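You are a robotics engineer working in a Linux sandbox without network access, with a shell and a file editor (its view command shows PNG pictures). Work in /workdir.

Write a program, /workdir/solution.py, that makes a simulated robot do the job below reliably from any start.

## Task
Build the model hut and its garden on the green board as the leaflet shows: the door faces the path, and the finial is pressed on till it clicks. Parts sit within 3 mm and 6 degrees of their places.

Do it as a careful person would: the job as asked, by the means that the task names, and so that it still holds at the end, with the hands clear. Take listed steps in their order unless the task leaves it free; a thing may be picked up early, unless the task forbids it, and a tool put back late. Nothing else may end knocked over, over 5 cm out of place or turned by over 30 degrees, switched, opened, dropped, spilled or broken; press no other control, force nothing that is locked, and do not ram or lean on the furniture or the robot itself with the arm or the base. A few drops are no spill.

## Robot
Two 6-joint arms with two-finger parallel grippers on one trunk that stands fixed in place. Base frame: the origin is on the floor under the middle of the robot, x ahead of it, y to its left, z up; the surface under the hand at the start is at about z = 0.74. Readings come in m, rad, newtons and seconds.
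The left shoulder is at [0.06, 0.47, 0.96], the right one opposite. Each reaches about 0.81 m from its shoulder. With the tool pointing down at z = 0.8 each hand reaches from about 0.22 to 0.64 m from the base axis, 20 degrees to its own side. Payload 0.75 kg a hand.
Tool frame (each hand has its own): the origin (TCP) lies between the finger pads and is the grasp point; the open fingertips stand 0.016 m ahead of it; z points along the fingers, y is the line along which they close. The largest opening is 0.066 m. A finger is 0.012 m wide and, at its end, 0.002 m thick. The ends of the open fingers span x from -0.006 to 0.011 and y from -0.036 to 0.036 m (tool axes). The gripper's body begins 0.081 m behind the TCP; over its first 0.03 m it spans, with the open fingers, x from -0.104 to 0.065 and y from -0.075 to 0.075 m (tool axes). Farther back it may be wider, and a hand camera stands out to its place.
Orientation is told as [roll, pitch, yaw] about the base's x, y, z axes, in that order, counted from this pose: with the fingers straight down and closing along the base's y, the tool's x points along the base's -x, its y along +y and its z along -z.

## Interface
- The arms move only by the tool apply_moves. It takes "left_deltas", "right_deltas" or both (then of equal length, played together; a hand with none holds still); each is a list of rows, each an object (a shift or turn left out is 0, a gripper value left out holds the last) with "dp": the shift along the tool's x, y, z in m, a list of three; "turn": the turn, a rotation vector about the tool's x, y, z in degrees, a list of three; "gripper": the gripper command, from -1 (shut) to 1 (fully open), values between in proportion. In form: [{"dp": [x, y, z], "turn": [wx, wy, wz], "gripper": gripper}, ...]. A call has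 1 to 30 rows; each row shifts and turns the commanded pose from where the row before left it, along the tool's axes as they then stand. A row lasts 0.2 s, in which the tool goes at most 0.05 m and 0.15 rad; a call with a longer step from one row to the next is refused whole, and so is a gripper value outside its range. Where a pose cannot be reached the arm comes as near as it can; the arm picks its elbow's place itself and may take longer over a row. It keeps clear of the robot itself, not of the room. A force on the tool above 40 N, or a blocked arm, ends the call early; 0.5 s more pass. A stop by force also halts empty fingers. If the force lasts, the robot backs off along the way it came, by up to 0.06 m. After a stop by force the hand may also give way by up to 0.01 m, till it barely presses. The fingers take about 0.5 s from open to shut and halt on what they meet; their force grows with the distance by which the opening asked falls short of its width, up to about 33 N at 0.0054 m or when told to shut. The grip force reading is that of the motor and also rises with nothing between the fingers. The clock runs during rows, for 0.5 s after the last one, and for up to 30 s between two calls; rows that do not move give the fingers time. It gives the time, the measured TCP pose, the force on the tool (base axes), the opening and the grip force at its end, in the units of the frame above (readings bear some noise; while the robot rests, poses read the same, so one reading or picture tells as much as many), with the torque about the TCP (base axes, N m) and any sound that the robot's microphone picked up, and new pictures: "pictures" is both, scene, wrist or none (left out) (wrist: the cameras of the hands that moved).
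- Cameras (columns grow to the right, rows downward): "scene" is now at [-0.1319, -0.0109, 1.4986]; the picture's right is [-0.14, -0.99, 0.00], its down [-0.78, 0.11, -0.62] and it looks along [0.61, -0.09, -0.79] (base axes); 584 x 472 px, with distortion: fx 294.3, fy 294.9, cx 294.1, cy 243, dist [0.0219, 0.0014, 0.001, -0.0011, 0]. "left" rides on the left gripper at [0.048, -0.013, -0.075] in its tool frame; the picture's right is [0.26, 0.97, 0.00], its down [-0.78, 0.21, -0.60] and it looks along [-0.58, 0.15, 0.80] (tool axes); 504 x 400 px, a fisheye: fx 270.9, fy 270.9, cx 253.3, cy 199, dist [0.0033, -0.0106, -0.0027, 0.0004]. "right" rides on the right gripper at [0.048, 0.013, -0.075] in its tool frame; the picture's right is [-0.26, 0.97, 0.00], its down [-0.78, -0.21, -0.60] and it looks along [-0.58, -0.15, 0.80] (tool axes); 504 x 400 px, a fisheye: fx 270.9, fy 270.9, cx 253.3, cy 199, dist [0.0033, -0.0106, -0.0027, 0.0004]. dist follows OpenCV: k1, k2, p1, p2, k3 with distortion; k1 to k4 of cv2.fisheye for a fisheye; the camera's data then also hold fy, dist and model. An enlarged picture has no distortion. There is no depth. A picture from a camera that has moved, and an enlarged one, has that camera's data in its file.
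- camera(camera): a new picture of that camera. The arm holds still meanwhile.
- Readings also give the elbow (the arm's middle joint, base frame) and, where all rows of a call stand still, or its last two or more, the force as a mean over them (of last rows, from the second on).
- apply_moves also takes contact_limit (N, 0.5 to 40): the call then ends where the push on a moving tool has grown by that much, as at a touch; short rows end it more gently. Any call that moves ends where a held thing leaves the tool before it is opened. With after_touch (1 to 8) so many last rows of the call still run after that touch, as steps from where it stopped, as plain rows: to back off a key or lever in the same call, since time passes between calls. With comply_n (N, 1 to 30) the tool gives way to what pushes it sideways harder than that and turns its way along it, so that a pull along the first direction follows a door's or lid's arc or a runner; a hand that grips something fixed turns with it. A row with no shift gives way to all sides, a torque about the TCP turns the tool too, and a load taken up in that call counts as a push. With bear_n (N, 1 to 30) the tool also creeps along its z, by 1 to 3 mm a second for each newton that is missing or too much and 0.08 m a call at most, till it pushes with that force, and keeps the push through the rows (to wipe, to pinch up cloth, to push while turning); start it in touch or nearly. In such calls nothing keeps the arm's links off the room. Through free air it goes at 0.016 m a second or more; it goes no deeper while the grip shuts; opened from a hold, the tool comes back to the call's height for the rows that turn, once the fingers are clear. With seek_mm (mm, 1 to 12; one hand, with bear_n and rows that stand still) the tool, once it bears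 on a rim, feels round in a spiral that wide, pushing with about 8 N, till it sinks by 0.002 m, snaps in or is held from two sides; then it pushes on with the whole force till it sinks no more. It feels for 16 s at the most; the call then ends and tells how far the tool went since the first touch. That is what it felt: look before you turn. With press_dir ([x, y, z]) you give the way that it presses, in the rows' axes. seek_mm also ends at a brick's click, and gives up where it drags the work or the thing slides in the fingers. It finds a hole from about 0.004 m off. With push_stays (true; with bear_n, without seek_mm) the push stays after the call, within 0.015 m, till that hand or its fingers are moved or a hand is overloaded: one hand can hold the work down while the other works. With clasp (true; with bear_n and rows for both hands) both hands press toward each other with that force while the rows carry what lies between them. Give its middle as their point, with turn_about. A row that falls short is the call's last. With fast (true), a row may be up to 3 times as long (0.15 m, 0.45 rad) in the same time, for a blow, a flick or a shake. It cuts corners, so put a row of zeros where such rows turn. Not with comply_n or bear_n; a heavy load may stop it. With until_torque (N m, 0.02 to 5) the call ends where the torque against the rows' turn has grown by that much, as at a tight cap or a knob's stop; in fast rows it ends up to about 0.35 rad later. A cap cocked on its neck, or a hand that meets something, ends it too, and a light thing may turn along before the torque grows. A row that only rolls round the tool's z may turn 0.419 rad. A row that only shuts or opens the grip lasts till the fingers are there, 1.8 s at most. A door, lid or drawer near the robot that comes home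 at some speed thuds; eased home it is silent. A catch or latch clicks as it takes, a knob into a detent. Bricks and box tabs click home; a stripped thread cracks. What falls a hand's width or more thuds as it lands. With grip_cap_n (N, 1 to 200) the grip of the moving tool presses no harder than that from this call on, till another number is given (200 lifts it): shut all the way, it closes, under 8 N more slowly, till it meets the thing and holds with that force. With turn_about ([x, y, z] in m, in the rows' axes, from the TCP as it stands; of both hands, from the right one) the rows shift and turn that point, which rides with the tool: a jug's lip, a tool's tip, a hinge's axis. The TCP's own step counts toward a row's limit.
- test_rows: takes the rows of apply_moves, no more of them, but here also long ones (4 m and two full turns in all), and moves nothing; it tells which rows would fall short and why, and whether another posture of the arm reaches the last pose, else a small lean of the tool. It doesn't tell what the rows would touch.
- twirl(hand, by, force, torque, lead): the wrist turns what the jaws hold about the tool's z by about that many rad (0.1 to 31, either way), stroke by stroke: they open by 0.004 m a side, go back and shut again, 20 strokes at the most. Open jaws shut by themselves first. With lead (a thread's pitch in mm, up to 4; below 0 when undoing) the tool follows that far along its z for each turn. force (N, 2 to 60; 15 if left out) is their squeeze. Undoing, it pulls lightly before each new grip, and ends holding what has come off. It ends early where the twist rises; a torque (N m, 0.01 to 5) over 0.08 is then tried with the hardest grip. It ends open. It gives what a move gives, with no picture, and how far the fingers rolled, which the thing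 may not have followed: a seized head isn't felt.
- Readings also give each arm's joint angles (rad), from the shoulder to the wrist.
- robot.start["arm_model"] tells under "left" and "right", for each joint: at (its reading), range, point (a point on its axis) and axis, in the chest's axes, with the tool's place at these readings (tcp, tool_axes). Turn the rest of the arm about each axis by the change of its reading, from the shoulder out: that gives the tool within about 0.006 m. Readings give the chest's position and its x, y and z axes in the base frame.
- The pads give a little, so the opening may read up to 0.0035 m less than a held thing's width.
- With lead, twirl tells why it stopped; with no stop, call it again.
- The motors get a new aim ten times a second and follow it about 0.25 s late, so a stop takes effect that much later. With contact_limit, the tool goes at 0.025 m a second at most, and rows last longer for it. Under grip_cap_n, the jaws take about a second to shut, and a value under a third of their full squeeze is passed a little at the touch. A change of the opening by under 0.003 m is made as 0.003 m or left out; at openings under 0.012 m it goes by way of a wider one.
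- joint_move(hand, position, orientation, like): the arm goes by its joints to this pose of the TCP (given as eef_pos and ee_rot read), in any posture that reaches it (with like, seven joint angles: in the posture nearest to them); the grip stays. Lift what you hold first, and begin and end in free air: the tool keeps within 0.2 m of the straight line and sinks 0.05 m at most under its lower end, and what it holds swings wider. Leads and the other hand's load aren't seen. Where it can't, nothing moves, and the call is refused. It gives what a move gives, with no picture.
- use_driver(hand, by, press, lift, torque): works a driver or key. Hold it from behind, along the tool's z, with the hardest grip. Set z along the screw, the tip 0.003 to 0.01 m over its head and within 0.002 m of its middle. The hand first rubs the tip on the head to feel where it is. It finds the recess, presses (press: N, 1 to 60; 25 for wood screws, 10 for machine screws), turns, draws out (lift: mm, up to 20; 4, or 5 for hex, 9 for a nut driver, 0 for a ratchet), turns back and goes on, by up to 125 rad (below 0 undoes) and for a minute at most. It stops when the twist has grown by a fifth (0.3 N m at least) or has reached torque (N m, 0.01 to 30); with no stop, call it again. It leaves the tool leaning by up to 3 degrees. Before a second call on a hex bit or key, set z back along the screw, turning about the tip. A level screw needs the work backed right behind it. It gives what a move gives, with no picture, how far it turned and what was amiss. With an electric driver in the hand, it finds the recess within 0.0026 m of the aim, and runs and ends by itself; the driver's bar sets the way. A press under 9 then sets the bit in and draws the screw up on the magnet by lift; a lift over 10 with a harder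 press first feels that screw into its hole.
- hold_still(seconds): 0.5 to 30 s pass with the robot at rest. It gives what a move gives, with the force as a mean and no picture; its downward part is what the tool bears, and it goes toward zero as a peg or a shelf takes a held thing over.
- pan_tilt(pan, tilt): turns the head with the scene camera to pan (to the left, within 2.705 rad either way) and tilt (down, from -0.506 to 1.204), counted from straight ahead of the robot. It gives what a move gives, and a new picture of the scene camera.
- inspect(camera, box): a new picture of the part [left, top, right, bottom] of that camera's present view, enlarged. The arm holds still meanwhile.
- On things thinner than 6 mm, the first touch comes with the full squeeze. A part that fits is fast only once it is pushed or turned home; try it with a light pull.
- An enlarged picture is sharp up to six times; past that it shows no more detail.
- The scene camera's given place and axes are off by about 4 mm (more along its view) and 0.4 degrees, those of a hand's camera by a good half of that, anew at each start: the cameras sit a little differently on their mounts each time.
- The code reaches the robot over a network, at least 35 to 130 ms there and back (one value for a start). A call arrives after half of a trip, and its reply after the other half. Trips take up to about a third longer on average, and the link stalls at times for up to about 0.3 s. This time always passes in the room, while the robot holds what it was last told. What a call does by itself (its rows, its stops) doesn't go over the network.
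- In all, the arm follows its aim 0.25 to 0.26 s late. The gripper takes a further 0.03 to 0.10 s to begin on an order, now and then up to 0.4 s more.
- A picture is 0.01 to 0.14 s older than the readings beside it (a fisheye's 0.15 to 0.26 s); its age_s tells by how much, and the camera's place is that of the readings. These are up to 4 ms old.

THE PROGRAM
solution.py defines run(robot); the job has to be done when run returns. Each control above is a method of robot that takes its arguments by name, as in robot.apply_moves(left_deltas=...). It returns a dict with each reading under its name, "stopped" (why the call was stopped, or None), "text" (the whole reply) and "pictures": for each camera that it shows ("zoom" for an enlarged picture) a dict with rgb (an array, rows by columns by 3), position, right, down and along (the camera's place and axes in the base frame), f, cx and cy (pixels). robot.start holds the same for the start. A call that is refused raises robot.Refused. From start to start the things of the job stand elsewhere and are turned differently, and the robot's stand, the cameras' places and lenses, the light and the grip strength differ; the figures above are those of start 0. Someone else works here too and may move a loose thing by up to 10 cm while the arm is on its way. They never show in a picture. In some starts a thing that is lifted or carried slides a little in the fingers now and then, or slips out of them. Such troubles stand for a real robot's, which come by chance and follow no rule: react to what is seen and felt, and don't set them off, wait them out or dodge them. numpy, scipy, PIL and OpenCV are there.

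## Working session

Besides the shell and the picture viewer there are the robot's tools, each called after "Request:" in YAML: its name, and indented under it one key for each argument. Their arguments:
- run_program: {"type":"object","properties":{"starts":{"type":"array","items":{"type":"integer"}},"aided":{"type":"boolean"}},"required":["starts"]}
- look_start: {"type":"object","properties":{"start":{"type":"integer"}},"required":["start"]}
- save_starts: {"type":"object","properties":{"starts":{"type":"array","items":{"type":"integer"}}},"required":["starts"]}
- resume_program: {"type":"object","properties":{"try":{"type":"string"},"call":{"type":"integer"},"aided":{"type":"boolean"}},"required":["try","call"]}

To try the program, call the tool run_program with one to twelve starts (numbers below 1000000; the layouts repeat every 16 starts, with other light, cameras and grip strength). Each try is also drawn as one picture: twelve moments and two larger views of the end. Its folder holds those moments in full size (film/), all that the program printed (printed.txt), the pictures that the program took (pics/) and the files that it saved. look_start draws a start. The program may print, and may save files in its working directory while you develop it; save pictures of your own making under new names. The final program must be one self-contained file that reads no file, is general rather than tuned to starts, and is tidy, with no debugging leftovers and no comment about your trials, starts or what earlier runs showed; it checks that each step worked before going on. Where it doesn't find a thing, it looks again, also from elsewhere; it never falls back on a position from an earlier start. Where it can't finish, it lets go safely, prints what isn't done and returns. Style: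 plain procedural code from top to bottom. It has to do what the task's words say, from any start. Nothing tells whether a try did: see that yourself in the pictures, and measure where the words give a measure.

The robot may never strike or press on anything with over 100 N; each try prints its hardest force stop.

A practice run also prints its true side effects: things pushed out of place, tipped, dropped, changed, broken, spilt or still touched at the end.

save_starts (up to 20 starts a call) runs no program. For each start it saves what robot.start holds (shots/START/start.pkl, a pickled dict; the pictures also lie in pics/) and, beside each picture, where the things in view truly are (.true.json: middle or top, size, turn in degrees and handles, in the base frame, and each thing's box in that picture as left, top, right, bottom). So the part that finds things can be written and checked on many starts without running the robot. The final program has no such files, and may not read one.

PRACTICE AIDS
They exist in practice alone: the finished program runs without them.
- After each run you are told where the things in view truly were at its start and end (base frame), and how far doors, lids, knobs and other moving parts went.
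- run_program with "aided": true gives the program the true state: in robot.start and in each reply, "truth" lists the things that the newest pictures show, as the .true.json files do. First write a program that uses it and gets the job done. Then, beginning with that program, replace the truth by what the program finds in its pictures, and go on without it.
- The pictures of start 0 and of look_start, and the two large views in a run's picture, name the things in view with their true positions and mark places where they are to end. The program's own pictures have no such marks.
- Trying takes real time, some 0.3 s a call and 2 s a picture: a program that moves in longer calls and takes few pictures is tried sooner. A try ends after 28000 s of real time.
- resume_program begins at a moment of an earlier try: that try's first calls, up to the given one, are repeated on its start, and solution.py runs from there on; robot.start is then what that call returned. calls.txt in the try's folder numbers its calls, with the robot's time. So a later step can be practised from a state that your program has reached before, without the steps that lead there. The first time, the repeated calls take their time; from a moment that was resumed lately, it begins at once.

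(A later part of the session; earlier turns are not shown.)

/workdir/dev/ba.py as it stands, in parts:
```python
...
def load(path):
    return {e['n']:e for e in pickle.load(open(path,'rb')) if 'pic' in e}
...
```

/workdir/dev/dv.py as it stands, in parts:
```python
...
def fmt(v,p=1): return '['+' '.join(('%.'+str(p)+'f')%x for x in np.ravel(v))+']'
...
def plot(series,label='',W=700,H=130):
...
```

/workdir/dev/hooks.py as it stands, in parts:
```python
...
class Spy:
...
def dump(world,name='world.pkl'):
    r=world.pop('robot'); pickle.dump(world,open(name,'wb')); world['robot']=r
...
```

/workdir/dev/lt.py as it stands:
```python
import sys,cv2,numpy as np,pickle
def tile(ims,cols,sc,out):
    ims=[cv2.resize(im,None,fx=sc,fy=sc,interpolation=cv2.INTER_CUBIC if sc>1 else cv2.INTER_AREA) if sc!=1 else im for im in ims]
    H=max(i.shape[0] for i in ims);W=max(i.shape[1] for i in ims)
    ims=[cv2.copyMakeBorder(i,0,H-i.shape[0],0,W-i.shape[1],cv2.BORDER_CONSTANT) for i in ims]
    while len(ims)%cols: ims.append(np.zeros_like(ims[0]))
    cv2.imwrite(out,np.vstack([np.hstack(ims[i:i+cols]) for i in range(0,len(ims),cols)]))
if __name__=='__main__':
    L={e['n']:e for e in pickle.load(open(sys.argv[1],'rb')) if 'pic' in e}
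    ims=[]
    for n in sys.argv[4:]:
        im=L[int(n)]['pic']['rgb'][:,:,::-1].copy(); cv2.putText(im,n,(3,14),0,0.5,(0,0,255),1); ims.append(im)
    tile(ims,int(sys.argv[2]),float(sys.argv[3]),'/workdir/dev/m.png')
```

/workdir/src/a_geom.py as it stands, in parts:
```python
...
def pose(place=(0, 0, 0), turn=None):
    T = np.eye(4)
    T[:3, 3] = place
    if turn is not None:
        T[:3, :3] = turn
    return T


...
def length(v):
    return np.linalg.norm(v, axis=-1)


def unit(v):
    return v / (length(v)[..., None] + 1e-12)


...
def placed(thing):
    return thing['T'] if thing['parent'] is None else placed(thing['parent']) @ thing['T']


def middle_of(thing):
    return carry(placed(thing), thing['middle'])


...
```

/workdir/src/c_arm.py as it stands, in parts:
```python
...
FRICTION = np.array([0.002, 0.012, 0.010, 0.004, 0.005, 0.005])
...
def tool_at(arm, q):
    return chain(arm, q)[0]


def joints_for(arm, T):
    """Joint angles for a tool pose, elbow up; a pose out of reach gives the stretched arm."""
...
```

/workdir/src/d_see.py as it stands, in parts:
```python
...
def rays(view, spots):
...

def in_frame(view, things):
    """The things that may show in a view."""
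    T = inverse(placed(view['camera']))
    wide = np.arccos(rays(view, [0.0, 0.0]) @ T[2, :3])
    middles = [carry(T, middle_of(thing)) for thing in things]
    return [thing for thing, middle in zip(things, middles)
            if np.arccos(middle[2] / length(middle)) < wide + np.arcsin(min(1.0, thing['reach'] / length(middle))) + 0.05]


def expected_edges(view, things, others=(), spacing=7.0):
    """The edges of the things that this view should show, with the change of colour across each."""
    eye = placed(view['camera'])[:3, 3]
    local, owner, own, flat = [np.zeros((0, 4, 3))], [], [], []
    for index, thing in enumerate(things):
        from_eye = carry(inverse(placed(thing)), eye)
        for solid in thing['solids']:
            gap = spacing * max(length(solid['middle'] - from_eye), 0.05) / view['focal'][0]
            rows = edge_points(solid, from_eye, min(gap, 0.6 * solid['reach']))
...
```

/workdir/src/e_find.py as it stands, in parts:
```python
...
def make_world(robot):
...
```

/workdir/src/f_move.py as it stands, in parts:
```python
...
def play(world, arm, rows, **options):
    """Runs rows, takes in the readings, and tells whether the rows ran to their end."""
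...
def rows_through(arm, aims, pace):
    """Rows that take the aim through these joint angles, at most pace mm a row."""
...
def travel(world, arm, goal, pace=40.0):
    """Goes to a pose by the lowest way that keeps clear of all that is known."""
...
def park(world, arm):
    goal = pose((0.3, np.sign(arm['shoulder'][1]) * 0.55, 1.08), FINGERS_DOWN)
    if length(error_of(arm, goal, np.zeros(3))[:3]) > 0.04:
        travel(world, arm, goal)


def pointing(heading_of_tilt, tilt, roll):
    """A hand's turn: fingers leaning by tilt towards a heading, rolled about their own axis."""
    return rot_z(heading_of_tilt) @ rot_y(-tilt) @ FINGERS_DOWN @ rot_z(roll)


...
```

```bash
cd /workdir; cat src/e_find.py dev/hooks.py dev/e7.py dev/mk.sh dev/v.py dev/dv.py
```

```text
# ---------------------------------------------------------------- finding things

RESTING = doubt((0.2, 0.2, 0.1), (0.05, 0.05, 0.1))
WORK_MIDDLE = np.array([0.45, 0.0, TABLE_Z])


def add_thing(world, name, form, parent=None, T=None, spread=RESTING):
    thing = track(world, body(name, form, T, parent), spread)
    thing.update(found=False, share=0.0, count=0)
    world['things'].append(thing)
    return thing


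def make_world(robot):
    world = {'robot': robot, 'cover': np.zeros((0, 0)), 'tracked': [], 'things': [], 'sounds': ''}
    world['arms'] = [make_arm(world, side, robot.start) for side in SIDES]
    world['head'] = track(world, body('scene'), doubt((3, 3, 6), 0.4))
    world['board'] = add_thing(world, 'board', shape(board_solids(), block(260, 200, LAWN)))
    world['leaflet'] = add_thing(world, 'leaflet', shape(leaflet_solids()))
    world['rack'] = add_thing(world, 'rack', shape(rack_solids()))
    world['stand'] = add_thing(world, 'stand', shape(stand_solids()))
    snug = doubt((0.4, 0.4, 0.1), 0.4)
    world['parts'] = [add_thing(world, name, SHAPES[name], world['rack'], pose(np.array([x, y, TRAY_FLOOR]) * MM), snug)
                      for name, x, y in RACK]
    world['parts'].append(add_thing(world, 'trunk', SHAPES['trunk'], world['stand'], spread=snug))
    world['parts'] += [add_thing(world, name, SHAPES[name]) for name in LOOSE]
    return world


def family(world, thing):
    return [other for other in world['things'] if rides_on(other, thing)]


def set_found(world, thing, found):
    for other in family(world, thing):
        other['found'] = found


def turns_of(thing, z):
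    """The ways in which a thing may stand on a surface at height z."""
    period = SYMMETRY.get(thing['name'], 2 * np.pi)
    count = max(1, int(np.ceil(period * min(thing['reach'], 0.1) / 0.013)))
    return [pose((0, 0, z), rot_z(period * k / count)) for k in range(count)]


def scan(world, view, thing, stances, centre, radius):
    """Slides a thing over a disc of the table in each stance; gives its likeliest poses, the best first."""
    pixel = length(centre - placed(view['camera'])[:3, 3]) / view['focal'][0]
    step = max(1.8 * pixel, min(thing['reach'], 0.15) / 14)
    grid = np.mgrid[-radius:radius:step, -radius:radius:step, 0:1].reshape(3, -1).T
    grid = grid[length(grid) < radius] + centre * (1, 1, 0)
    grid = grid[np.all(np.abs(pixels(view, grid + centre * UP) / view['size'] - 0.5) < 0.5, -1)]
    seen_at = on_level(view, view['centre'], TABLE_Z) * (1, 1, 0)
    clear = {**view, 'hidden': 0 * view['hidden']}
    guesses = []
    for stance in stances:
        thing['parent'], thing['T'] = None, shifted(stance, seen_at)
        edges = expected_edges(clear, family(world, thing), spacing=4.0)
        order = np.random.default_rng(1).permutation(np.flatnonzero(edges['coloured']))
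        points, places = edge_places(edges) - seen_at, grid
        for count, finer in ((24, 3), (120, 1)):
            pick = order[:count]
            if len(pick) < 6 or len(places) == 0:
                break
            spots = pixels(view, places[:, None] + points[pick])
            width = max(1.5, step / pixel * finer / 3)
            score = agreement(view, spots, edges['across'][pick], edges['change'][pick], width).mean(1)
            best = np.argsort(-score)[:40]
            if finer == 1:
                guesses += [(score[k], shifted(stance, places[k])) for k in best]
            places = (places[best, None] + np.mgrid[-1:2, -1:2, 0:1].reshape(3, -1).T * step / finer).reshape(-1, 3)
    poses, others = [], without(known(world), *family(world, thing))
    for _, T in sorted(guesses, key=lambda guess: -guess[0])[:400]:
        new = all(length((T - other)[:3, 3]) > 3 * step or length(vector_of(T[:3, :3].T @ other[:3, :3])) > 0.6 for other in poses)
        if new and len(poses) < 4 and all(gap_between(thing, other, inverse(placed(other)) @ T, 0) > -8 * MM for other in others):
            poses.append(T)
    return poses


def scene_view(world, thing, extra=0.02):
    return take(world, world['head'], middle_of(thing), thing['reach'] + extra)


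def find(world, views, thing, stances, centre, radius, least=0.55):
    """Seeks a thing in pictures of the scene camera, and confirms it in an enlarged one."""
    set_found(world, thing, False)
    guesses = [scan(world, view, thing, stances, centre, radius) for view in views]
    for T in [poses[rank] for rank in range(4) for poses in guesses if rank < len(poses)]:
        put(world, thing, None, T, doubt((4, 4, 0.2), (0.05, 0.05, 3)))
        if fit(world, [scene_view(world, thing)], known(world) + family(world, thing), [thing], least):
            set_found(world, thing, True)
            return True
    return False


def aim_head(world, pan, tilt):
    picture = world['robot'].pan_tilt(pan=pan, tilt=tilt)['pictures']['scene']
    head = world['head']
    put(world, head, None, given_pose(picture), doubt((3, 3, 6), 0.4))
    head.update(given=given_pose(picture), whole=make_view(picture, head))


def survey(world):
    """Finds the board, the leaflet and all parts with the scene camera."""
    aim_head(world, 0.0, 0.9)
    view = take(world, world['head'], WORK_MIDDLE, 0.62)
    floor = TABLE_Z + TRAY_FLOOR * MM
    wanted = [(world['board'], TABLE_Z), (world['rack'], TABLE_Z), (world['stand'], floor)]
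    for thing, z in wanted + [(part, floor) for part in world['parts'] if part['parent'] is None]:
        find(world, [view], thing, turns_of(thing, z), WORK_MIDDLE, 0.65)
    facing = [pose((0, 0, TABLE_Z), rot_z(a * DEG)) for a in range(-120, -59, 4)]
    find(world, [view], world['leaflet'], facing, WORK_MIDDLE + (0.25, 0, 0), 0.35, 0.2)


# ======== dev hooks
import pickle, time, traceback, os
np.set_printoptions(linewidth=200,suppress=True,precision=2)
def fmt(v,p=1): return '['+' '.join(('%.'+str(p)+'f')%x for x in np.ravel(v))+']'
def sd(T):
    s=step_of(T); return fmt(s[:3]*1e3)+fmt(s[3:]/DEG)
DBG={'n':0,'log':open('log.txt','w'),'t':0,'calls':0,'steps':[]}
def log(*a): print('%d c%d t%.0f'%(DBG['n'],DBG['calls'],DBG['t']),*a,file=DBG['log'],flush=True)
def overlay(view,groups,sc=1.0,label=''):
    im=np.clip(view['rgb'][:,:,::-1],0,255).astype(np.uint8).copy()
    cs,_=cv2.findContours(view['hidden'].copy(),cv2.RETR_LIST,cv2.CHAIN_APPROX_SIMPLE)
    cv2.drawContours(im,cs,-1,(255,128,0),1)
    for e in groups:
        if e['view'] is not view or not len(e['owner']): continue
        sp=pixels(view,edge_places(e)); like=e.get('like',np.ones(len(sp)))*(np.abs(e.get('miss',0))<0.9*e['grain'])
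        for p,l,c in zip(sp,like,e['coloured']):
            cv2.circle(im,tuple((p*16).astype(int)),13,((255,0,0) if c else (255,255,0)) if l>0.3 else ((0,0,255) if c else (255,0,255)),-1,cv2.LINE_AA,4)
    cv2.putText(im,label,(3,16),0,0.55,(0,0,255),2)
    return im
_all_edges=all_edges
def all_edges(*a):
    DBG['groups']=_all_edges(*a); return DBG['groups']
_fit=fit
def fit(world,views,things,needed=(),least=0.5,**k):
    t=time.process_time(); before=[placed(x) for x in needed]
    ok=_fit(world,views,things,needed,least,**k); DBG['n']+=1; t=time.process_time()-t
    for i,v in enumerate(views): cv2.imwrite('f%03d_%d.jpg'%(DBG['n'],i),overlay(v,DBG['groups'],1,'%d %s'%(DBG['n'],ok)),[1,88])
    log('fit',[v['camera']['parent']['name'][0] for v in views],ok,'%.1fs'%t,' '.join('%s %.2f/%d %s'%(x['name'],x['share'],x['count'],sd(inverse(b)@placed(x))) for x,b in zip(needed,before)))
    return ok
class Spy:
    def __init__(s,robot): s.r=robot; s.start=robot.start; s.Refused=robot.Refused
    def __getattr__(s,name):
        def f(**k):
            r=getattr(s.r,name)(**k); DBG['calls']+=1; DBG['t']=r.get('t',DBG['t'])
            if r.get('stopped') or 'reach' in r['text'] or 'sound' in r['text'] or 'heard' in r['text']: log('REPLY',r.get('stopped'),[l for l in r['text'].split('\n') if not any(l.startswith(x) for x in('left_','right_','chest','head','t:'))])
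            if 'truth' in r: DBG['truth']=r['truth']
            return r
        return f
_correct=correct
def correct(world,arm,error,point,care,*a,**k):
    T=placed(arm['hand']); q=arm['q']; aim=joints_for(arm,arm['aim']); lag=lag_of(arm)
    r=_correct(world,arm,error,point,care,*a,**k)
    moved=-error_of(arm,T,point)
    log('  corr',fmt(error[:3]*1e3),fmt(error[3:]/DEG),'left',fmt((error-moved)[:3]*1e3),'lag',fmt(lag*1e3,0),'daim',fmt((joints_for(arm,arm['aim'])-aim)*1e3,0),'dq',fmt((arm['q']-q)*1e3,0),'F',fmt(arm['force'],0),'w%.1f'%arm['opening'])
    return r
def state(world):
    for arm in world['arms']:
        s=lambda x:np.sqrt(np.diag(world['cover'])[x['slot']])*1e3
        log(arm['name'],'dq',fmt(arm['offsets']*1e3,0),'+-',fmt(s(arm),0),'cam',sd(inverse(arm['camera']['given'])@arm['camera']['T']),'+-',fmt(s(arm['camera'])[:3]),'wob',sd(arm['hand']['T']))
    log('head',sd(inverse(world['head']['given'])@world['head']['T']),'board',sd(placed(world['board'])),'rack',sd(placed(world['rack'])))
def dump(world,name='world.pkl'):
    r=world.pop('robot'); pickle.dump(world,open(name,'wb')); world['robot']=r
def raw(world,cam,point=None,radius=None,tag=''):
    v=take(world,cam,point,radius); DBG['n']+=1
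    cv2.imwrite('f%03d_0.jpg'%DBG['n'],cv2.putText(v['rgb'][:,:,::-1].astype(np.uint8).copy(),'%d %s'%(DBG['n'],tag),(3,16),0,0.55,(0,0,255),2),[1,92]); log('raw',tag)
    return v
def run(robot):
    world=make_world(Spy(robot))
    for arm in world['arms']: park(world,arm)
    survey(world); state(world)
    for arm in world['arms'][::-1]:
        calibrate(world,arm); state(world)
        if arm['name']=='right': park(world,arm)
    arm,other=world['arms']; post=world['parts'][3]
    G=pose((0,0,0.070),pointing(np.pi/2,0.2,0)); O=np.array([0,0,0.01])
    set_grip(world,arm,40)
    travel(world,arm,shifted(placed(post)@G,UP*0.045))
    fit(world,[take(world,arm['camera'])],known(world),[post])
    settle(world,arm,shifted(placed(post)@G,UP*0.035),O,(0.7,0.7,3,0.6,0.6,0.6))
    fit(world,[take(world,arm['camera'],middle_of(post),0.06),scene_view(world,post)],known(world),[post])
    follow(world,arm,straight(arm,placed(arm['hand']),shifted(placed(post)@G,UP*0.003)),10)
    settle(world,arm,placed(post)@G,O,(0.4,0.4,1.0,0.5,0.5,0.5))
    fit(world,[take(world,arm['camera'],middle_of(post),0.06),scene_view(world,post)],known(world),[post])
    log('in hand',sd(G@inverse(placed(arm['hand']))@placed(post)))
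    set_grip(world,arm,0); log('w',arm['opening'],world['reply']['left_grasp_force'])
    loosen(world,post,doubt(1,1,(0,0,0.01)))
    fit(world,[take(world,arm['camera'],middle_of(post),0.06),scene_view(world,post)],known(world),[post])
    log('in hand',sd(G@inverse(placed(arm['hand']))@placed(post)))
    attach(world,post,arm['hand']); arm['holds']=post
    follow(world,arm,straight(arm,placed(arm['hand']),shifted(placed(arm['hand']),UP*0.03)),10)
    loosen(world,post,doubt(0.5,1,(0,0,0.06)))
    fit(world,[take(world,arm['camera'],middle_of(post),0.06),scene_view(world,post)],known(world),[post])
    log('in hand',sd(G@post['T']),arm['opening'])
    # side views
    travel(world,arm,pose((0.40,0.05,0.95),pointing(0,0,0)))
    travel(world,other,pose((0.27,0.0,0.92),pointing(0.5,1.0,np.pi)))
    tcp=placed(arm['hand'])[:3,3]
    raw(world,other['camera']); raw(world,other['camera'],tcp,0.04); raw(world,world['head'],tcp,0.06)
    park(world,other)
    board=world['board']
    seat=lambda:placed(board)@pose(np.r_[POST_HOLES[0],10]*MM)
    tip=post['T'][:3,3]
    travel(world,arm,shifted(seat()@inverse(post['T']),UP*0.035))
    def look():
        loosen(world,post,doubt(0.3,0.3,(0,0,0.06)))
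        p=placed(post)[:3,3]
        fit(world,[take(world,arm['camera'],p+UP*0.015,0.06),take(world,world['head'],p+UP*0.02,0.08)],known(world),[post,board])
        log('in hand',sd(G@post['T']),'rel',sd(inverse(seat())@placed(post)))
    look()
    follow(world,arm,straight(arm,placed(arm['hand']),shifted(seat()@inverse(post['T']),UP*0.017)),10)
    settle(world,arm,shifted(seat()@inverse(post['T']),UP*0.015),post['T'][:3,3],(0.3,0.3,1.5,0.5,0.5,0.5))
    look()
    for i in range(14):
        e=error_of(arm,seat()@inverse(post['T']),post['T'][:3,3]); h=-e[2]
        e[2]=-min(h+0.001,0.0015 if length(e[:2])<0.0004 or h<0.008 else 0.0003)
        log('h %.1f'%(h*1e3))
        correct(world,arm,e,post['T'][:3,3],(0.2,0.2,0.7,0.5,0.5,0.5))
    look()
    set_grip(world,arm,30); attach(world,post,board); arm['holds']=None
    follow(world,arm,straight(arm,placed(arm['hand']),shifted(placed(arm['hand']),UP*0.05)),10)
    loosen(world,post,doubt(1,1)); fit(world,[take(world,arm['camera']),scene_view(world,post)],known(world),[post]); log('rel',sd(inverse(seat())@placed(post)))
    state(world); dump(world)
#!/bin/bash
# mk.sh [experiment file]: sources + hooks + experiment
cd /workdir; cat src/[a-z]_*.py dev/hooks.py $1 > solution.py; python3 -m py_compile solution.py
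import sys,glob,cv2,os
sys.path.insert(0,'/workdir/dev')
from lt import tile
if os.path.exists('/workdir/dev/m.png'): os.remove('/workdir/dev/m.png')
d=sorted(glob.glob('/workdir/runs/'+sys.argv[1]+'*'))[-1]
fs=[f for n in sys.argv[4:] for f in sorted(glob.glob(d+'/f%03d_%s.jpg'%(int(n.split('.')[0]),n.split('.')[1] if '.' in n else '*')))]
tile([cv2.imread(f) for f in fs],int(sys.argv[2]),float(sys.argv[3]),'/workdir/dev/m.png')
import sys,glob,pickle,time
for f in sorted(glob.glob('/workdir/src/[a-y]_*.py')): exec(compile(open(f).read(),f,'exec'))
sys.path.insert(0,'/workdir/dev')
from lt import tile
np.set_printoptions(linewidth=200,suppress=True,precision=2)
def overlay(view,groups,sc=1.5,label=''):
    im=cv2.resize(np.clip(view['rgb'][:,:,::-1],0,255).astype(np.uint8),None,fx=sc,fy=sc,interpolation=cv2.INTER_CUBIC)
    cs,_=cv2.findContours(cv2.resize(view['hidden'],None,fx=sc,fy=sc,interpolation=0),cv2.RETR_LIST,cv2.CHAIN_APPROX_SIMPLE)
    cv2.drawContours(im,cs,-1,(255,128,0),1)
    for e in groups:
        if e['view'] is not view or not len(e['owner']): continue
        sp=pixels(view,edge_places(e))
        like=e.get('like',np.ones(len(sp)))
        for p,l,c in zip(sp,like,e['coloured']):
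            col=((255,0,0) if c else (255,255,0)) if l>0.3 else ((0,0,255) if c else (255,0,255))
            cv2.circle(im,tuple((((p+0.5)*sc-0.5)*16).astype(int)),14,col,-1,cv2.LINE_AA,4)
    cv2.putText(im,label,(3,16),0,0.55,(0,0,255),2)
    return im
def fmt(v,p=1): return '['+' '.join(('%.'+str(p)+'f')%x for x in np.ravel(v))+']'
def sd(T):
    s=step_of(T); return fmt(s[:3]*1e3)+'mm '+fmt(s[3:]/DEG,2)+'deg'
def start0():
    board=body('board',board_solids(),pose((0.44,-0.047,0.74),rot_z(-86*DEG)))
    rack=body('rack',rack_solids(),pose((0.395,0.255,0.74),rot_z(-90*DEG)))
    parts=[body(k,SHAPES[k],pose(np.array([x,y,4])*MM),rack) for k,x,y in RACK]
    for k,x,y in [('large roof',0.476,-0.301),('medium roof',0.312,-0.317),('small roof',0.296,-0.456),('trunk',0.538,-0.434),('wide crown',0.406,-0.452),('small crown',0.482,-0.441)]:
        parts.append(body(k,SHAPES[k],pose((x,y,0.744),rot_z(-83*DEG))))
    stand=body('stand',stand_solids(),pose((0.538,-0.434,0.744),rot_z(-83*DEG)))
    return board,rack,stand,parts
def plot(series,label='',W=700,H=130):
    im=np.full((H,W,3),255,np.uint8); lo=min(np.min(s) for s in series); hi=max(np.max(s) for s in series)+1e-9
    st=[s for s in (0.1,0.2,0.5,1,2,5,10,20,50,100,1e3,1e4) if (hi-lo)/s<7][0]
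    Y=lambda v:int(H-6-(v-lo)/(hi-lo)*(H-12))
    for g in np.arange(np.ceil(lo/st)*st,hi,st): cv2.line(im,(0,Y(g)),(W,Y(g)),(225,225,225)); cv2.putText(im,'%g'%round(g,1),(0,Y(g)+3),0,0.35,(0,0,0))
    for s,c in zip(series,[(255,0,0),(0,0,255),(0,160,0),(200,0,200)]):
        P=np.array([(int(30+i*(W-35)/max(1,len(s)-1)),Y(v)) for i,v in enumerate(s)]); cv2.polylines(im,[P],False,c,1,cv2.LINE_AA)
        for p in P: cv2.circle(im,tuple(p),2,c,-1)
    cv2.putText(im,label,(40,12),0,0.45,(0,0,0)); cv2.line(im,(0,H-1),(W,H-1),(0,0,0)); return im
class Fake:
    """serves crops of saved pictures as zooms"""
    def __init__(s,start,pics): s.start=start; s.pics=pics
    def pan_tilt(s,**k): return {'pictures':{'scene':s.pics[0]}}
    def inspect(s,camera,box):
        w=make_view(s.pics[0],body('c',T=given_pose(s.pics[0]))); b=np.array(box,float); c=(b[:2]+b[2:])/2
        al=rays(w,c); ri=unit(np.cross(placed(w['camera'])[:3,1],al)); f=w['focal'][0]*500/(b[2]-b[0])
        pic={'rgb':np.zeros((475,584,3)),'f':f,'cx':291.5,'cy':237,'position':s.pics[0]['position'],'along':al,'right':ri,'down':np.cross(al,ri)}
        v=make_view(pic,body('c',T=given_pose(pic))); P=pic['position']+rays(v,np.mgrid[:584,:475].T.astype(float))
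        im=sample(w['rgb'],pixels(w,P))
        for p in s.pics[1:]:
            z=make_view(p,body('c',T=given_pose(p))); px=pixels(z,P); m=in_sight(z,px); a=sample(z['rgb'],px)
            if m.sum()>100: im[m]=a[m]*(im[m].mean(0)/a[m].mean(0))
        pic['rgb']=np.clip(im,0,255); return {'pictures':{'zoom':pic}}
```

```bash
cd /workdir; python3 dev/v.py 009 3 0.8 34 35 36 3 4 7 8 9 12; cat runs/009_start0/calls.txt | sed -n 1,20p | cut -c1-200; cat runs/009_start0/printed.txt | head -20
```

```text
1 3.9 s apply_moves
2 7.2 s apply_moves
3 8.4 s pan_tilt
4 8.5 s inspect
5 12.4 s inspect
6 19.0 s inspect
7 21.1 s inspect
8 21.3 s inspect
9 21.7 s inspect
10 22.0 s inspect
11 22.6 s inspect
12 23.2 s inspect
13 23.8 s inspect
14 24.4 s inspect
15 24.9 s inspect
16 25.6 s inspect
17 29.8 s apply_moves
18 29.9 s camera
19 32.6 s apply_moves
20 32.7 s camera
```

View /workdir/dev/m.png

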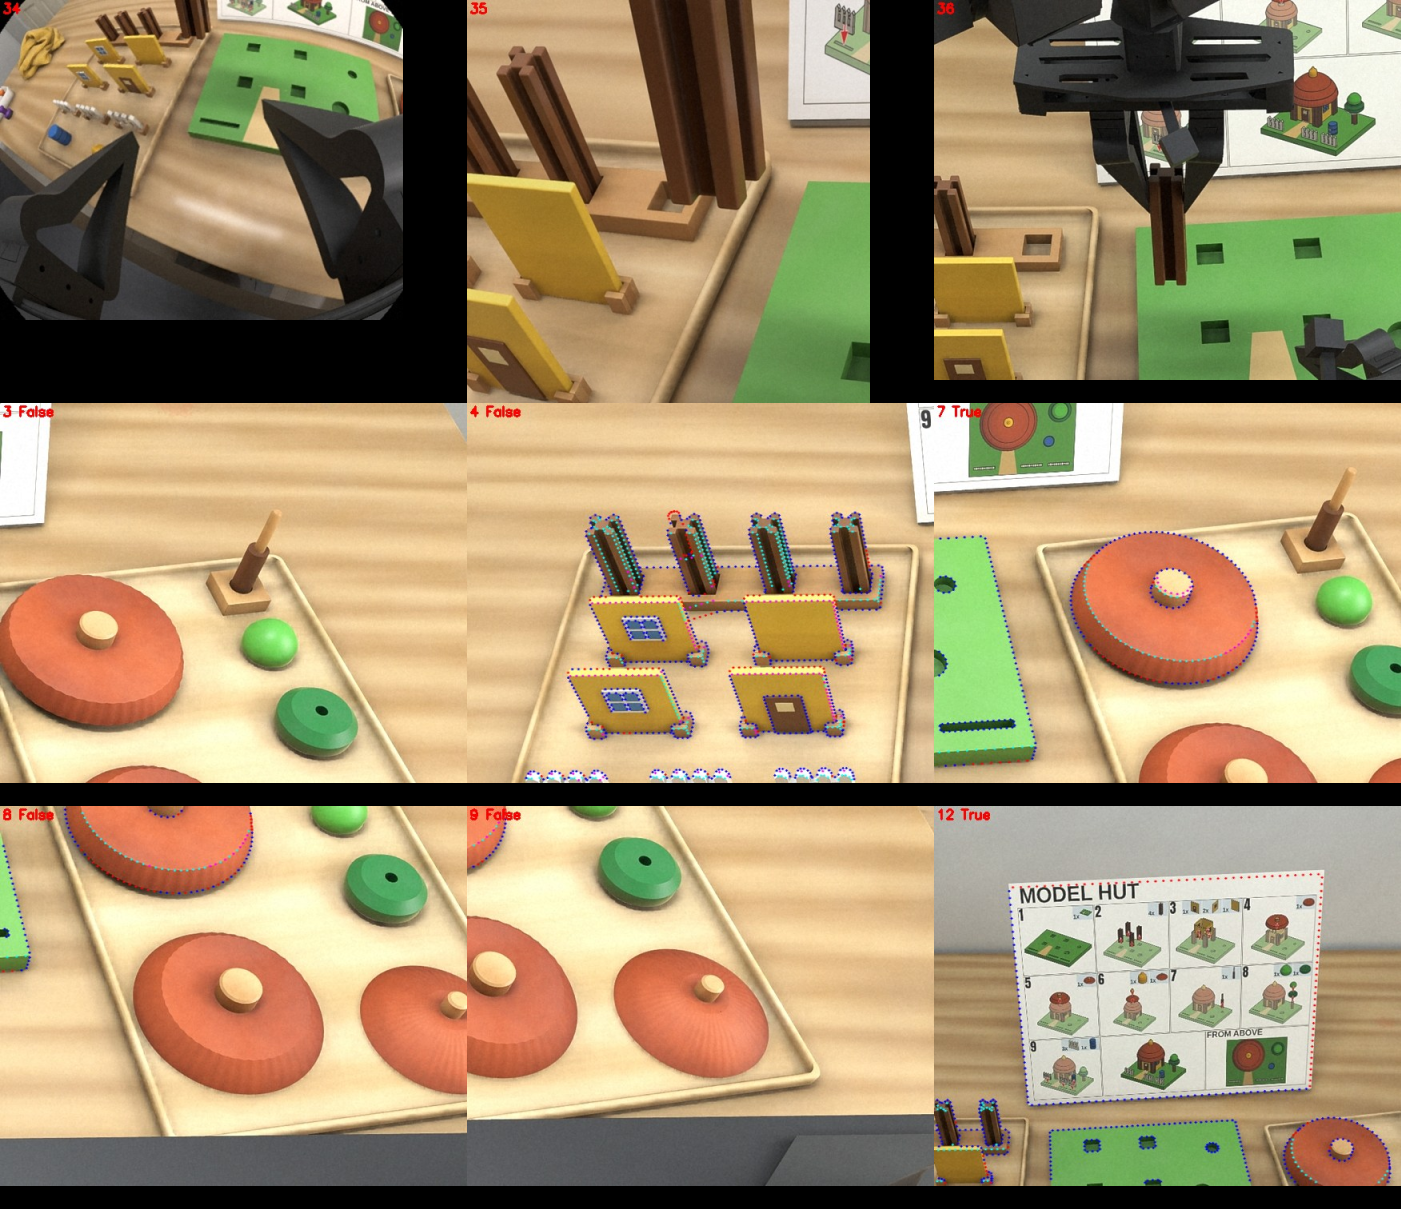

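```bash
cd /workdir; ls runs/009_start0/pics | head -30; cat dev/t10.py; cat runs/009_start0/pics/$(ls runs/009_start0/pics | grep json | sed -n 8p)
```

```text
000_left.json
000_left.png
000_right.json
000_right.png
000_scene.json
000_scene.png
004_scene.json
004_scene.png
005_zoom.json
005_zoom.png
006_zoom.json
006_zoom.png
007_zoom.json
007_zoom.png
009_zoom.json
009_zoom.png
010_zoom.json
010_zoom.png
011_zoom.json
011_zoom.png
012_zoom.json
012_zoom.png
013_zoom.json
013_zoom.png
014_zoom.json
014_zoom.png
015_zoom.json
015_zoom.png
016_zoom.json
016_zoom.png
exec(open('/workdir/dev/dv.py').read())
for s in map(int,sys.argv[1:]):
    L=[e for e in pickle.load(open(f'/workdir/runs/008_start{s}/log.pkl','rb')) if 'pic' in e]
    st=L[0]['start']; world=make_world(Fake(st,[e['pic'] for e in L]))
    for arm in world['arms']: note(world,arm,read_pose(L[0]['r'],arm['name']))
    t=time.time(); survey(world); t=time.time()-t
    tr=st['truth']; tr=tr['things'] if isinstance(tr,dict) else tr
    out=[]
    for th in world['things']:
        if th['parent'] is world['rack'] and th is not world['parts'][0]: continue
        d=min(length(np.array(x['centre'][:2])-placed(th)[:2,3]) for x in tr)
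        out.append('%s %d %.0f'%(th['name'][:7],th['found'],d*1e3) if th['name'] not in('rack','leaflet','board') else '%s %d %s %.0f'%(th['name'],th['found'],fmt(placed(th)[:2,3],3),heading(placed(th))/DEG))
    print(s,'%.0fs'%t,' | '.join(out))
{"position": [-0.1308, -0.0001, 1.4989], "right": [-0.0016, -1.0, 0.0], "down": [-0.7843, 0.0012, -0.6203], "along": [0.6203, -0.001, -0.7843], "f": 1558.8, "cx": -374.9, "cy": 332.6, "age_s": 0.042}
```

```bash
cd /workdir; ls runs; cat dev/e3.py dev/e4.py dev/e5.py | cut -c1-200; cat dev/a3.py; cat dev/lt.py
```

```text
002_start0
003_start0
004_start0
005_start0
006_start0
006_start14
006_start7
007_start7
008_start17
008_start19
008_start21
008_start25
008_start26
008_start27
008_start28
008_start31
009_start0
def run(robot):
    x=X(robot)
    sc=robot.start['pictures']['scene']
    x.go('left',[0.3,0.5,1.1],ori(),show=0)
    x.go('right',[0.3,-0.5,1.1],ori(),show=0)
    for P in [[0.52,0.31,0.785],[0.52,0.2,0.785],[0.42,0.31,0.78],[0.42,0.2,0.78],[0.3,0.31,0.76],[0.3,0.2,0.76],[0.476,-0.301,0.765],[0.312,-0.317,0.76],[0.296,-0.456,0.76],[0.48,-0.44,0.78]]:
        x.pic('scene',around(sc,P,80,64),'part')
    for P in [[0.49,0.02,0.76],[0.39,0.02,0.76],[0.49,-0.11,0.76],[0.39,-0.11,0.76]]:
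        x.pic('scene',around(sc,P,80,64),'board')
    for p,y,t,Ps in [([0.49,0.19,0.88],-180,-35,[[0.52,0.165,0.824],[0.455,0.2,0.8]]),([0.40,0.2,0.87],90,-20,[[0.39,0.2,0.78],[0.455,0.2,0.78]]),([0.33,0.2,0.85],90,-20,[[0.325,0.175,0.76],[0.27,0.2,
        x.go('left',np.array(p)+[0,0,0.08],ori(y,t),wait=0,show=0)
        x.go('left',p,wait=2)
        pc=x.pic('left',None,'ltray')
        x.pic('left',[100,20,400,260],'ltray')
        for P in Ps: x.pic('left',around(pc,P,130),'ltray')
        x.go('left',np.array(p)+[0,0,0.08],wait=0,show=0)
    x.go('left',[0.3,0.3,1.05],ori(),show=0)
    for p,y,t,Ps in [([0.46,-0.44,0.87],0,0,[[0.406,-0.452,0.76],[0.482,-0.441,0.76],[0.538,-0.434,0.79]]),([0.42,-0.40,0.83],-60,25,[[0.406,-0.452,0.76],[0.482,-0.441,0.76]]),([0.36,-0.36,0.83],0,30,
        x.go('right',np.array(p)+[0,0,0.1],ori(y,t),wait=0,show=0)
        x.go('right',p,wait=2)
        pc=x.pic('right',None,'rtray')
        for P in Ps: x.pic('right',around(pc,P,170),'rtray')
        x.go('right',np.array(p)+[0,0,0.1],wait=0,show=0)
    # the gripper
    for y in [0,90]:
        x.go('right',[0.33,-0.1,0.95],ori(y,-0),wait=2)
        x.pic('scene',around(sc,[0.33,-0.1,1.03],130,105),'grip')
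    x.go('right',[0.33,-0.1,0.95],ori(0,0),wait=2)
    x.go('left',[0.33,0.12,1.0],ori(-90,55),wait=2)
    pc=x.pic('left',None,'grip')
    x.pic('left',around(pc,[0.33,-0.1,1.03],230),'grip')
    x.pic('left',around(pc,[0.33,-0.1,0.97],90),'grip')
    x.go('right',[0.33,-0.1,0.95],ori(90,0),wait=2)
    x.pic('left',around(pc,[0.33,-0.1,1.03],230),'grip')
    x.pic('left',around(pc,[0.33,-0.1,0.97],120),'grip')
    for g in [1,0.5,0,-0.5,-0.8,-1]:
        x.grip('right',g)
        x.pic('right',None,'fing'); x.pic('right',[140,80,370,260],'fing')
    x.pic('left',around(pc,[0.33,-0.1,0.97],120),'grip')
    x.save()
def run(robot):
    x=X(robot)
    rng=np.random.default_rng(0)
    sc=robot.start['pictures']['scene']
    tr=robot.start['truth']
    tr=tr['things'] if isinstance(tr,dict) else tr
    b=[t for t in tr if 'board' in t['name']][0]; B=np.array(b['centre'])
    x.log.append({'n':-1,'board':b})
    park={'left':[0.3,0.5,1.1],'right':[0.3,-0.5,1.1]}
    for h in park: x.go(h,park[h],ori(),show=0)
    x.pic('scene',around(sc,B,sc['f']*0.4,sc['f']*0.32),'board')
    for h in park:
        k=0
        while k<12:
            p=B+[rng.uniform(-.08,.03),rng.uniform(-.06,.06),rng.uniform(0.075,0.11)]
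            R=ori(rng.uniform(-180,180),rng.uniform(-35,35))
            a=ik(h,p,R)
            if a is None or abs(a[5])>2.9 or a[1]>1.1 or not 0.4<a[4]<2.0 or a[2]<-1.2: continue
            k+=1
            x.go(h,p+[0,0,0.05],R,show=0,wait=0)
            x.go(h,p,R,show=0,wait=1)
            x.pic(h,None,'pose')
            if k%6==0:
                for j in range(6):
                    for d in [0.03,0.005,0.002,-0.06,-0.005,-0.002,0.03]:
                        a=a.copy(); a[j]+=d*(-1 if j in(1,2) else 1)*(0.6 if j<3 else 1.5)
                        x.go(h,None,a=a,show=0,wait=0)
                        if abs(d)>0.02 : x.pic(h,None,'j%d'%j)
            x.go(h,p+[0,0,0.05],R,show=0,wait=0)
        x.go(h,park[h],ori(),show=0)
    x.save()
def run(robot):
    x=X(robot); h='left'
    x.go('right',[0.3,-0.5,1.1],ori(),show=0)
    out=[]
    def rec(tag,r):
        out.append((tag,x.cmd[h],{k:v for k,v in r.items() if k!='pictures'}))
    def step(d,tag,n=1,wait=0,**kw):
        p,R=x.cmd[h]; d=np.array(d)*1e-3
        x.r=robot.apply_moves(left_deltas=[{'dp':list(R.T@d/n)}]*n+[{}]*wait,**kw); x.cmd[h]=(p+d,R); rec(tag,x.r)
    for p,R in [([0.42,0.05,0.86],ori(-50,15)),([0.40,0.30,0.88],ori(0,0))]:
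        x.go(h,np.array(p)+[0,0,0.05],R,show=0); x.go(h,p,R,show=0,wait=0); rec('go',x.r)
        for i in range(6): rec('hold',robot.hold_still(seconds=0.5))
        for i in range(6): step([0,0,0],'zero')
        for ax in range(3):
            for s in(-1,1):
                for i in range(8 if ax<2 else 12): step(np.eye(3)[ax]*s*(1 if ax<2 else 1.5),'xyz'[ax],wait=1)
        for i in range(4): rec('hold',robot.hold_still(seconds=2))
    pickle.dump(out,open('log.pkl','wb'))
import sys; sys.path.insert(0,'/workdir/dev')
from xlib import *
L=pickle.load(open('/workdir/runs/003_start0/log.pkl','rb'))
pc=L[0]['pic']; im=pc['rgb'][:,:,::-1]
# corners of the top face (from the picture), board frame: x along the long side, path at -y
src=np.float32([[840-759,529],[1464-759,414],[1346-759,69],[793-759,159]])/1.3
S=5;dst=np.float32([[0,200],[260,200],[260,0],[0,0]])*S+20
H=cv2.getPerspectiveTransform(src,dst)
o=cv2.warpPerspective(im,H,(260*S+40,200*S+40),flags=cv2.INTER_CUBIC)
for x in range(-130,131,10):
    cv2.line(o,((x+130)*S+20,0),((x+130)*S+20,2000),(255,255,255),1); cv2.putText(o,str(x),((x+130)*S+8,12),0,0.4,(0,0,255))
for y in range(-100,101,10):
    cv2.line(o,(0,(100-y)*S+20),(2000,(100-y)*S+20),(255,255,255),1); cv2.putText(o,str(y),(0,(100-y)*S+18),0,0.4,(0,0,255))
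cv2.imwrite('/workdir/dev/m.png',o)
import sys,cv2,numpy as np,pickle
def tile(ims,cols,sc,out):
    ims=[cv2.resize(im,None,fx=sc,fy=sc,interpolation=cv2.INTER_CUBIC if sc>1 else cv2.INTER_AREA) if sc!=1 else im for im in ims]
    H=max(i.shape[0] for i in ims);W=max(i.shape[1] for i in ims)
    ims=[cv2.copyMakeBorder(i,0,H-i.shape[0],0,W-i.shape[1],cv2.BORDER_CONSTANT) for i in ims]
    while len(ims)%cols: ims.append(np.zeros_like(ims[0]))
    cv2.imwrite(out,np.vstack([np.hstack(ims[i:i+cols]) for i in range(0,len(ims),cols)]))
if __name__=='__main__':
    L={e['n']:e for e in pickle.load(open(sys.argv[1],'rb')) if 'pic' in e}
    ims=[]
    for n in sys.argv[4:]:
        im=L[int(n)]['pic']['rgb'][:,:,::-1].copy(); cv2.putText(im,n,(3,14),0,0.5,(0,0,255),1); ims.append(im)
    tile(ims,int(sys.argv[2]),float(sys.argv[3]),'/workdir/dev/m.png')
```

```bash
cd /workdir; python3 - <<'E'
s=open('src/d_see.py').read()
a=s.index('def in_frame'); b=s.index('def expected_edges')
s=s[:a]+'''def in_frame(view, things):
    """The things that may show in a view."""
    ways = rays(view, view['size'] * np.array([(0.5, 0.5), (0, 0), (0, 1), (1, 0), (1, 1)]))
    wide = np.arccos((ways[1:] @ ways[0]).min())
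    middles = [middle_of(thing) - placed(view['camera'])[:3, 3] for thing in things]
    return [thing for thing, middle in zip(things, middles)
            if np.arccos(0.9999 * unit(middle) @ ways[0]) < wide + np.arcsin(min(1.0, thing['reach'] / length(middle))) + 0.03]


'''+s[b:]
open('src/d_see.py','w').write(s)
E
cat > dev/e8.py <<'E'
def run(robot):
    world=make_world(Spy(robot)); out=[]; rng=np.random.default_rng(0)
    arm,other=world['arms']; park(world,other)
    def go(aims,tag,rest=1):
        rows=rows_through(arm,aims,40)+[{}]*rest
        play(world,arm,rows); out.append((tag,joints_for(arm,arm['aim']),arm['q'].copy(),np.array(world['reply']['left_joint angles']),arm['force'],world['reply']['t']))
    for T in [pose((0.45,0.05,0.93),pointing(-0.8,0.3,0.5))]:
        travel(world,arm,T); a=joints_for(arm,arm['aim']); go([a],'start')
        for j in range(6):
            st=[1,3,3,1.5,2,2][j]*1e-3
            for s,n in((1,10),(-1,18),(1,14)):
                for i in range(n):
                    a=a+np.eye(6)[j]*st*s; go([a],'j%d'%j)
        for i in range(25):
            a=a+rng.normal(size=6)*FRICTION*0.6; go([a],'rand')
        A=np.array([3,16,16,7,9,8])*1e-3
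        for name,pat in [('d1',[1.3,-1.1,0.9,-0.7,0.5,-0.3,0]),('d2',[1.2,1.2,-1,-1,0.8,0.8,-0.6,-0.6,0.4,0.4,0]),('d3',[1.3,-1.3]*4+[0.6,0]),('d4',[2,-1.8,1.6,-1.4,1.2,-1,0.8,-0.6,0.3,0])]:
            for i in range(12):
                a=a+rng.normal(size=6)*np.array([1.5,2,2,2,2,2])*1e-3
                go([a+A*p for p in pat],name)
    pickle.dump(out,open('out.pkl','wb'))
E
dev/mk.sh dev/e8.py
```

```text
(no output)
```

Request:
run_program:
  starts: [0]

```text
start 0: the program ran to its end; ended at 434 s after 328 calls; force stops 0; side effects: none; picture: runs/010_start0/film.png
truly, at the start (base frame, m): green garden board middle [0.44, -0.047, 0.75], turned -86.0 degrees; grooved corner post middle [0.52, 0.345, 0.784], turned -90.0 degrees; grooved corner post middle [0.52, 0.285, 0.784], turned -90.0 degrees; grooved corner post middle [0.52, 0.225, 0.784], turned -90.0 degrees; grooved corner post middle [0.52, 0.165, 0.784], turned -90.0 degrees; plain wall panel middle [0.455, 0.2, 0.779], turned -90.0 degrees; window wall panel middle [0.39, 0.31, 0.779], turned -90.0 degrees; window wall panel middle [0.455, 0.31, 0.779], turned -90.0 degrees; door wall panel middle [0.39, 0.2, 0.779], turned -90.0 degrees; large roof tier middle [0.476, -0.301, 0.765], turned -83.0 degrees; medium roof tier middle [0.312, -0.317, 0.761], turned -83.0 degrees; small roof tier middle [0.296, -0.456, 0.763], turned -83.0 degrees; tree trunk middle [0.538, -0.434, 0.791], turned -83.0 degrees; wide tree crown middle [0.406, -0.452, 0.756], turned -83.0 degrees; small tree crown middle [0.482, -0.441, 0.758], turned -83.0 degrees; rain barrel middle [0.27, 0.31, 0.765], turned -90.0 degrees
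truly, at the end (base frame, m): green garden board middle [0.44, -0.047, 0.75], turned -86.0 degrees; grooved corner post middle [0.52, 0.345, 0.784], turned -90.0 degrees; grooved corner post middle [0.52, 0.285, 0.784], turned -90.0 degrees; grooved corner post middle [0.52, 0.225, 0.784], turned -90.0 degrees; grooved corner post middle [0.52, 0.165, 0.784], turned -90.0 degrees; plain wall panel middle [0.455, 0.2, 0.779], turned -90.0 degrees; window wall panel middle [0.39, 0.31, 0.779], turned -90.0 degrees; window wall panel middle [0.455, 0.31, 0.779], turned -90.0 degrees; door wall panel middle [0.39, 0.2, 0.779], turned -90.0 degrees; large roof tier middle [0.476, -0.301, 0.765], turned -83.0 degrees; medium roof tier middle [0.312, -0.317, 0.761], turned -83.0 degrees; small roof tier middle [0.296, -0.456, 0.763], turned -83.0 degrees; tree trunk middle [0.538, -0.434, 0.791], turned -83.0 degrees; wide tree crown middle [0.406, -0.452, 0.756], turned -83.0 degrees; small tree crown middle [0.482, -0.441, 0.758], turned -83.0 degrees; rain barrel middle [0.27, 0.31, 0.765], turned -90.0 degrees
```

```bash
cd /workdir; cat > dev/a4.py <<'E'
exec(open('/workdir/dev/dv.py').read())
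L=pickle.load(open('/workdir/runs/010_start0/out.pkl','rb'))
ims=[]
for j in range(6):
    E=[e for e in L if e[0]=='j%d'%j]
    a=np.array([e[1][j] for e in E]); q=np.array([e[2][j] for e in E]); 
    ims.append(plot([(a-a[0])*1e3,(q-a[0])*1e3],'j%d'%j,700,200))
tile(ims,2,1,'/workdir/dev/m.png')
for name in ['rand','d1','d2','d3','d4']:
    E=[e for e in L if e[0]==name]; lag=np.array([e[1]-e[2] for e in E])*1e3
    arm={'shoulder':np.array([0.06,0.47,0.96])}
    d=np.array([tool_at(arm,e[2])[:3,3]-tool_at(arm,e[1])[:3,3] for e in E])*1e3
    print(name,fmt(lag.mean(0)),fmt(lag.std(0)),fmt(d.mean(0)),fmt(d.std(0),2))
E
python3 dev/a4.py
```

```text
rand [0.2 2.1 2.0 3.5 -2.4 0.6] [1.0 5.3 5.0 2.4 3.4 2.0] [-0.4 -0.7 1.7] [0.95 1.25 2.65]
d1 [0.1 -7.9 1.7 3.8 -3.1 0.2] [0.8 1.8 2.7 1.4 1.4 1.8] [-1.1 0.1 -4.0] [0.44 0.75 1.02]
d2 [0.3 -9.7 1.5 2.6 -7.1 -0.1] [0.9 2.6 6.4 1.7 4.2 2.9] [-1.7 0.9 -5.3] [0.92 0.63 1.98]
d3 [-0.7 -5.2 1.0 3.9 -6.0 -1.8] [1.4 3.6 5.9 2.2 4.2 3.0] [-1.1 0.8 -2.9] [0.96 1.09 1.53]
d4 [-2.1 -0.7 -0.5 4.7 -12.5 -3.5] [1.1 3.4 3.5 1.7 4.2 3.0] [-1.6 2.1 -1.1] [0.68 0.66 2.00]
```

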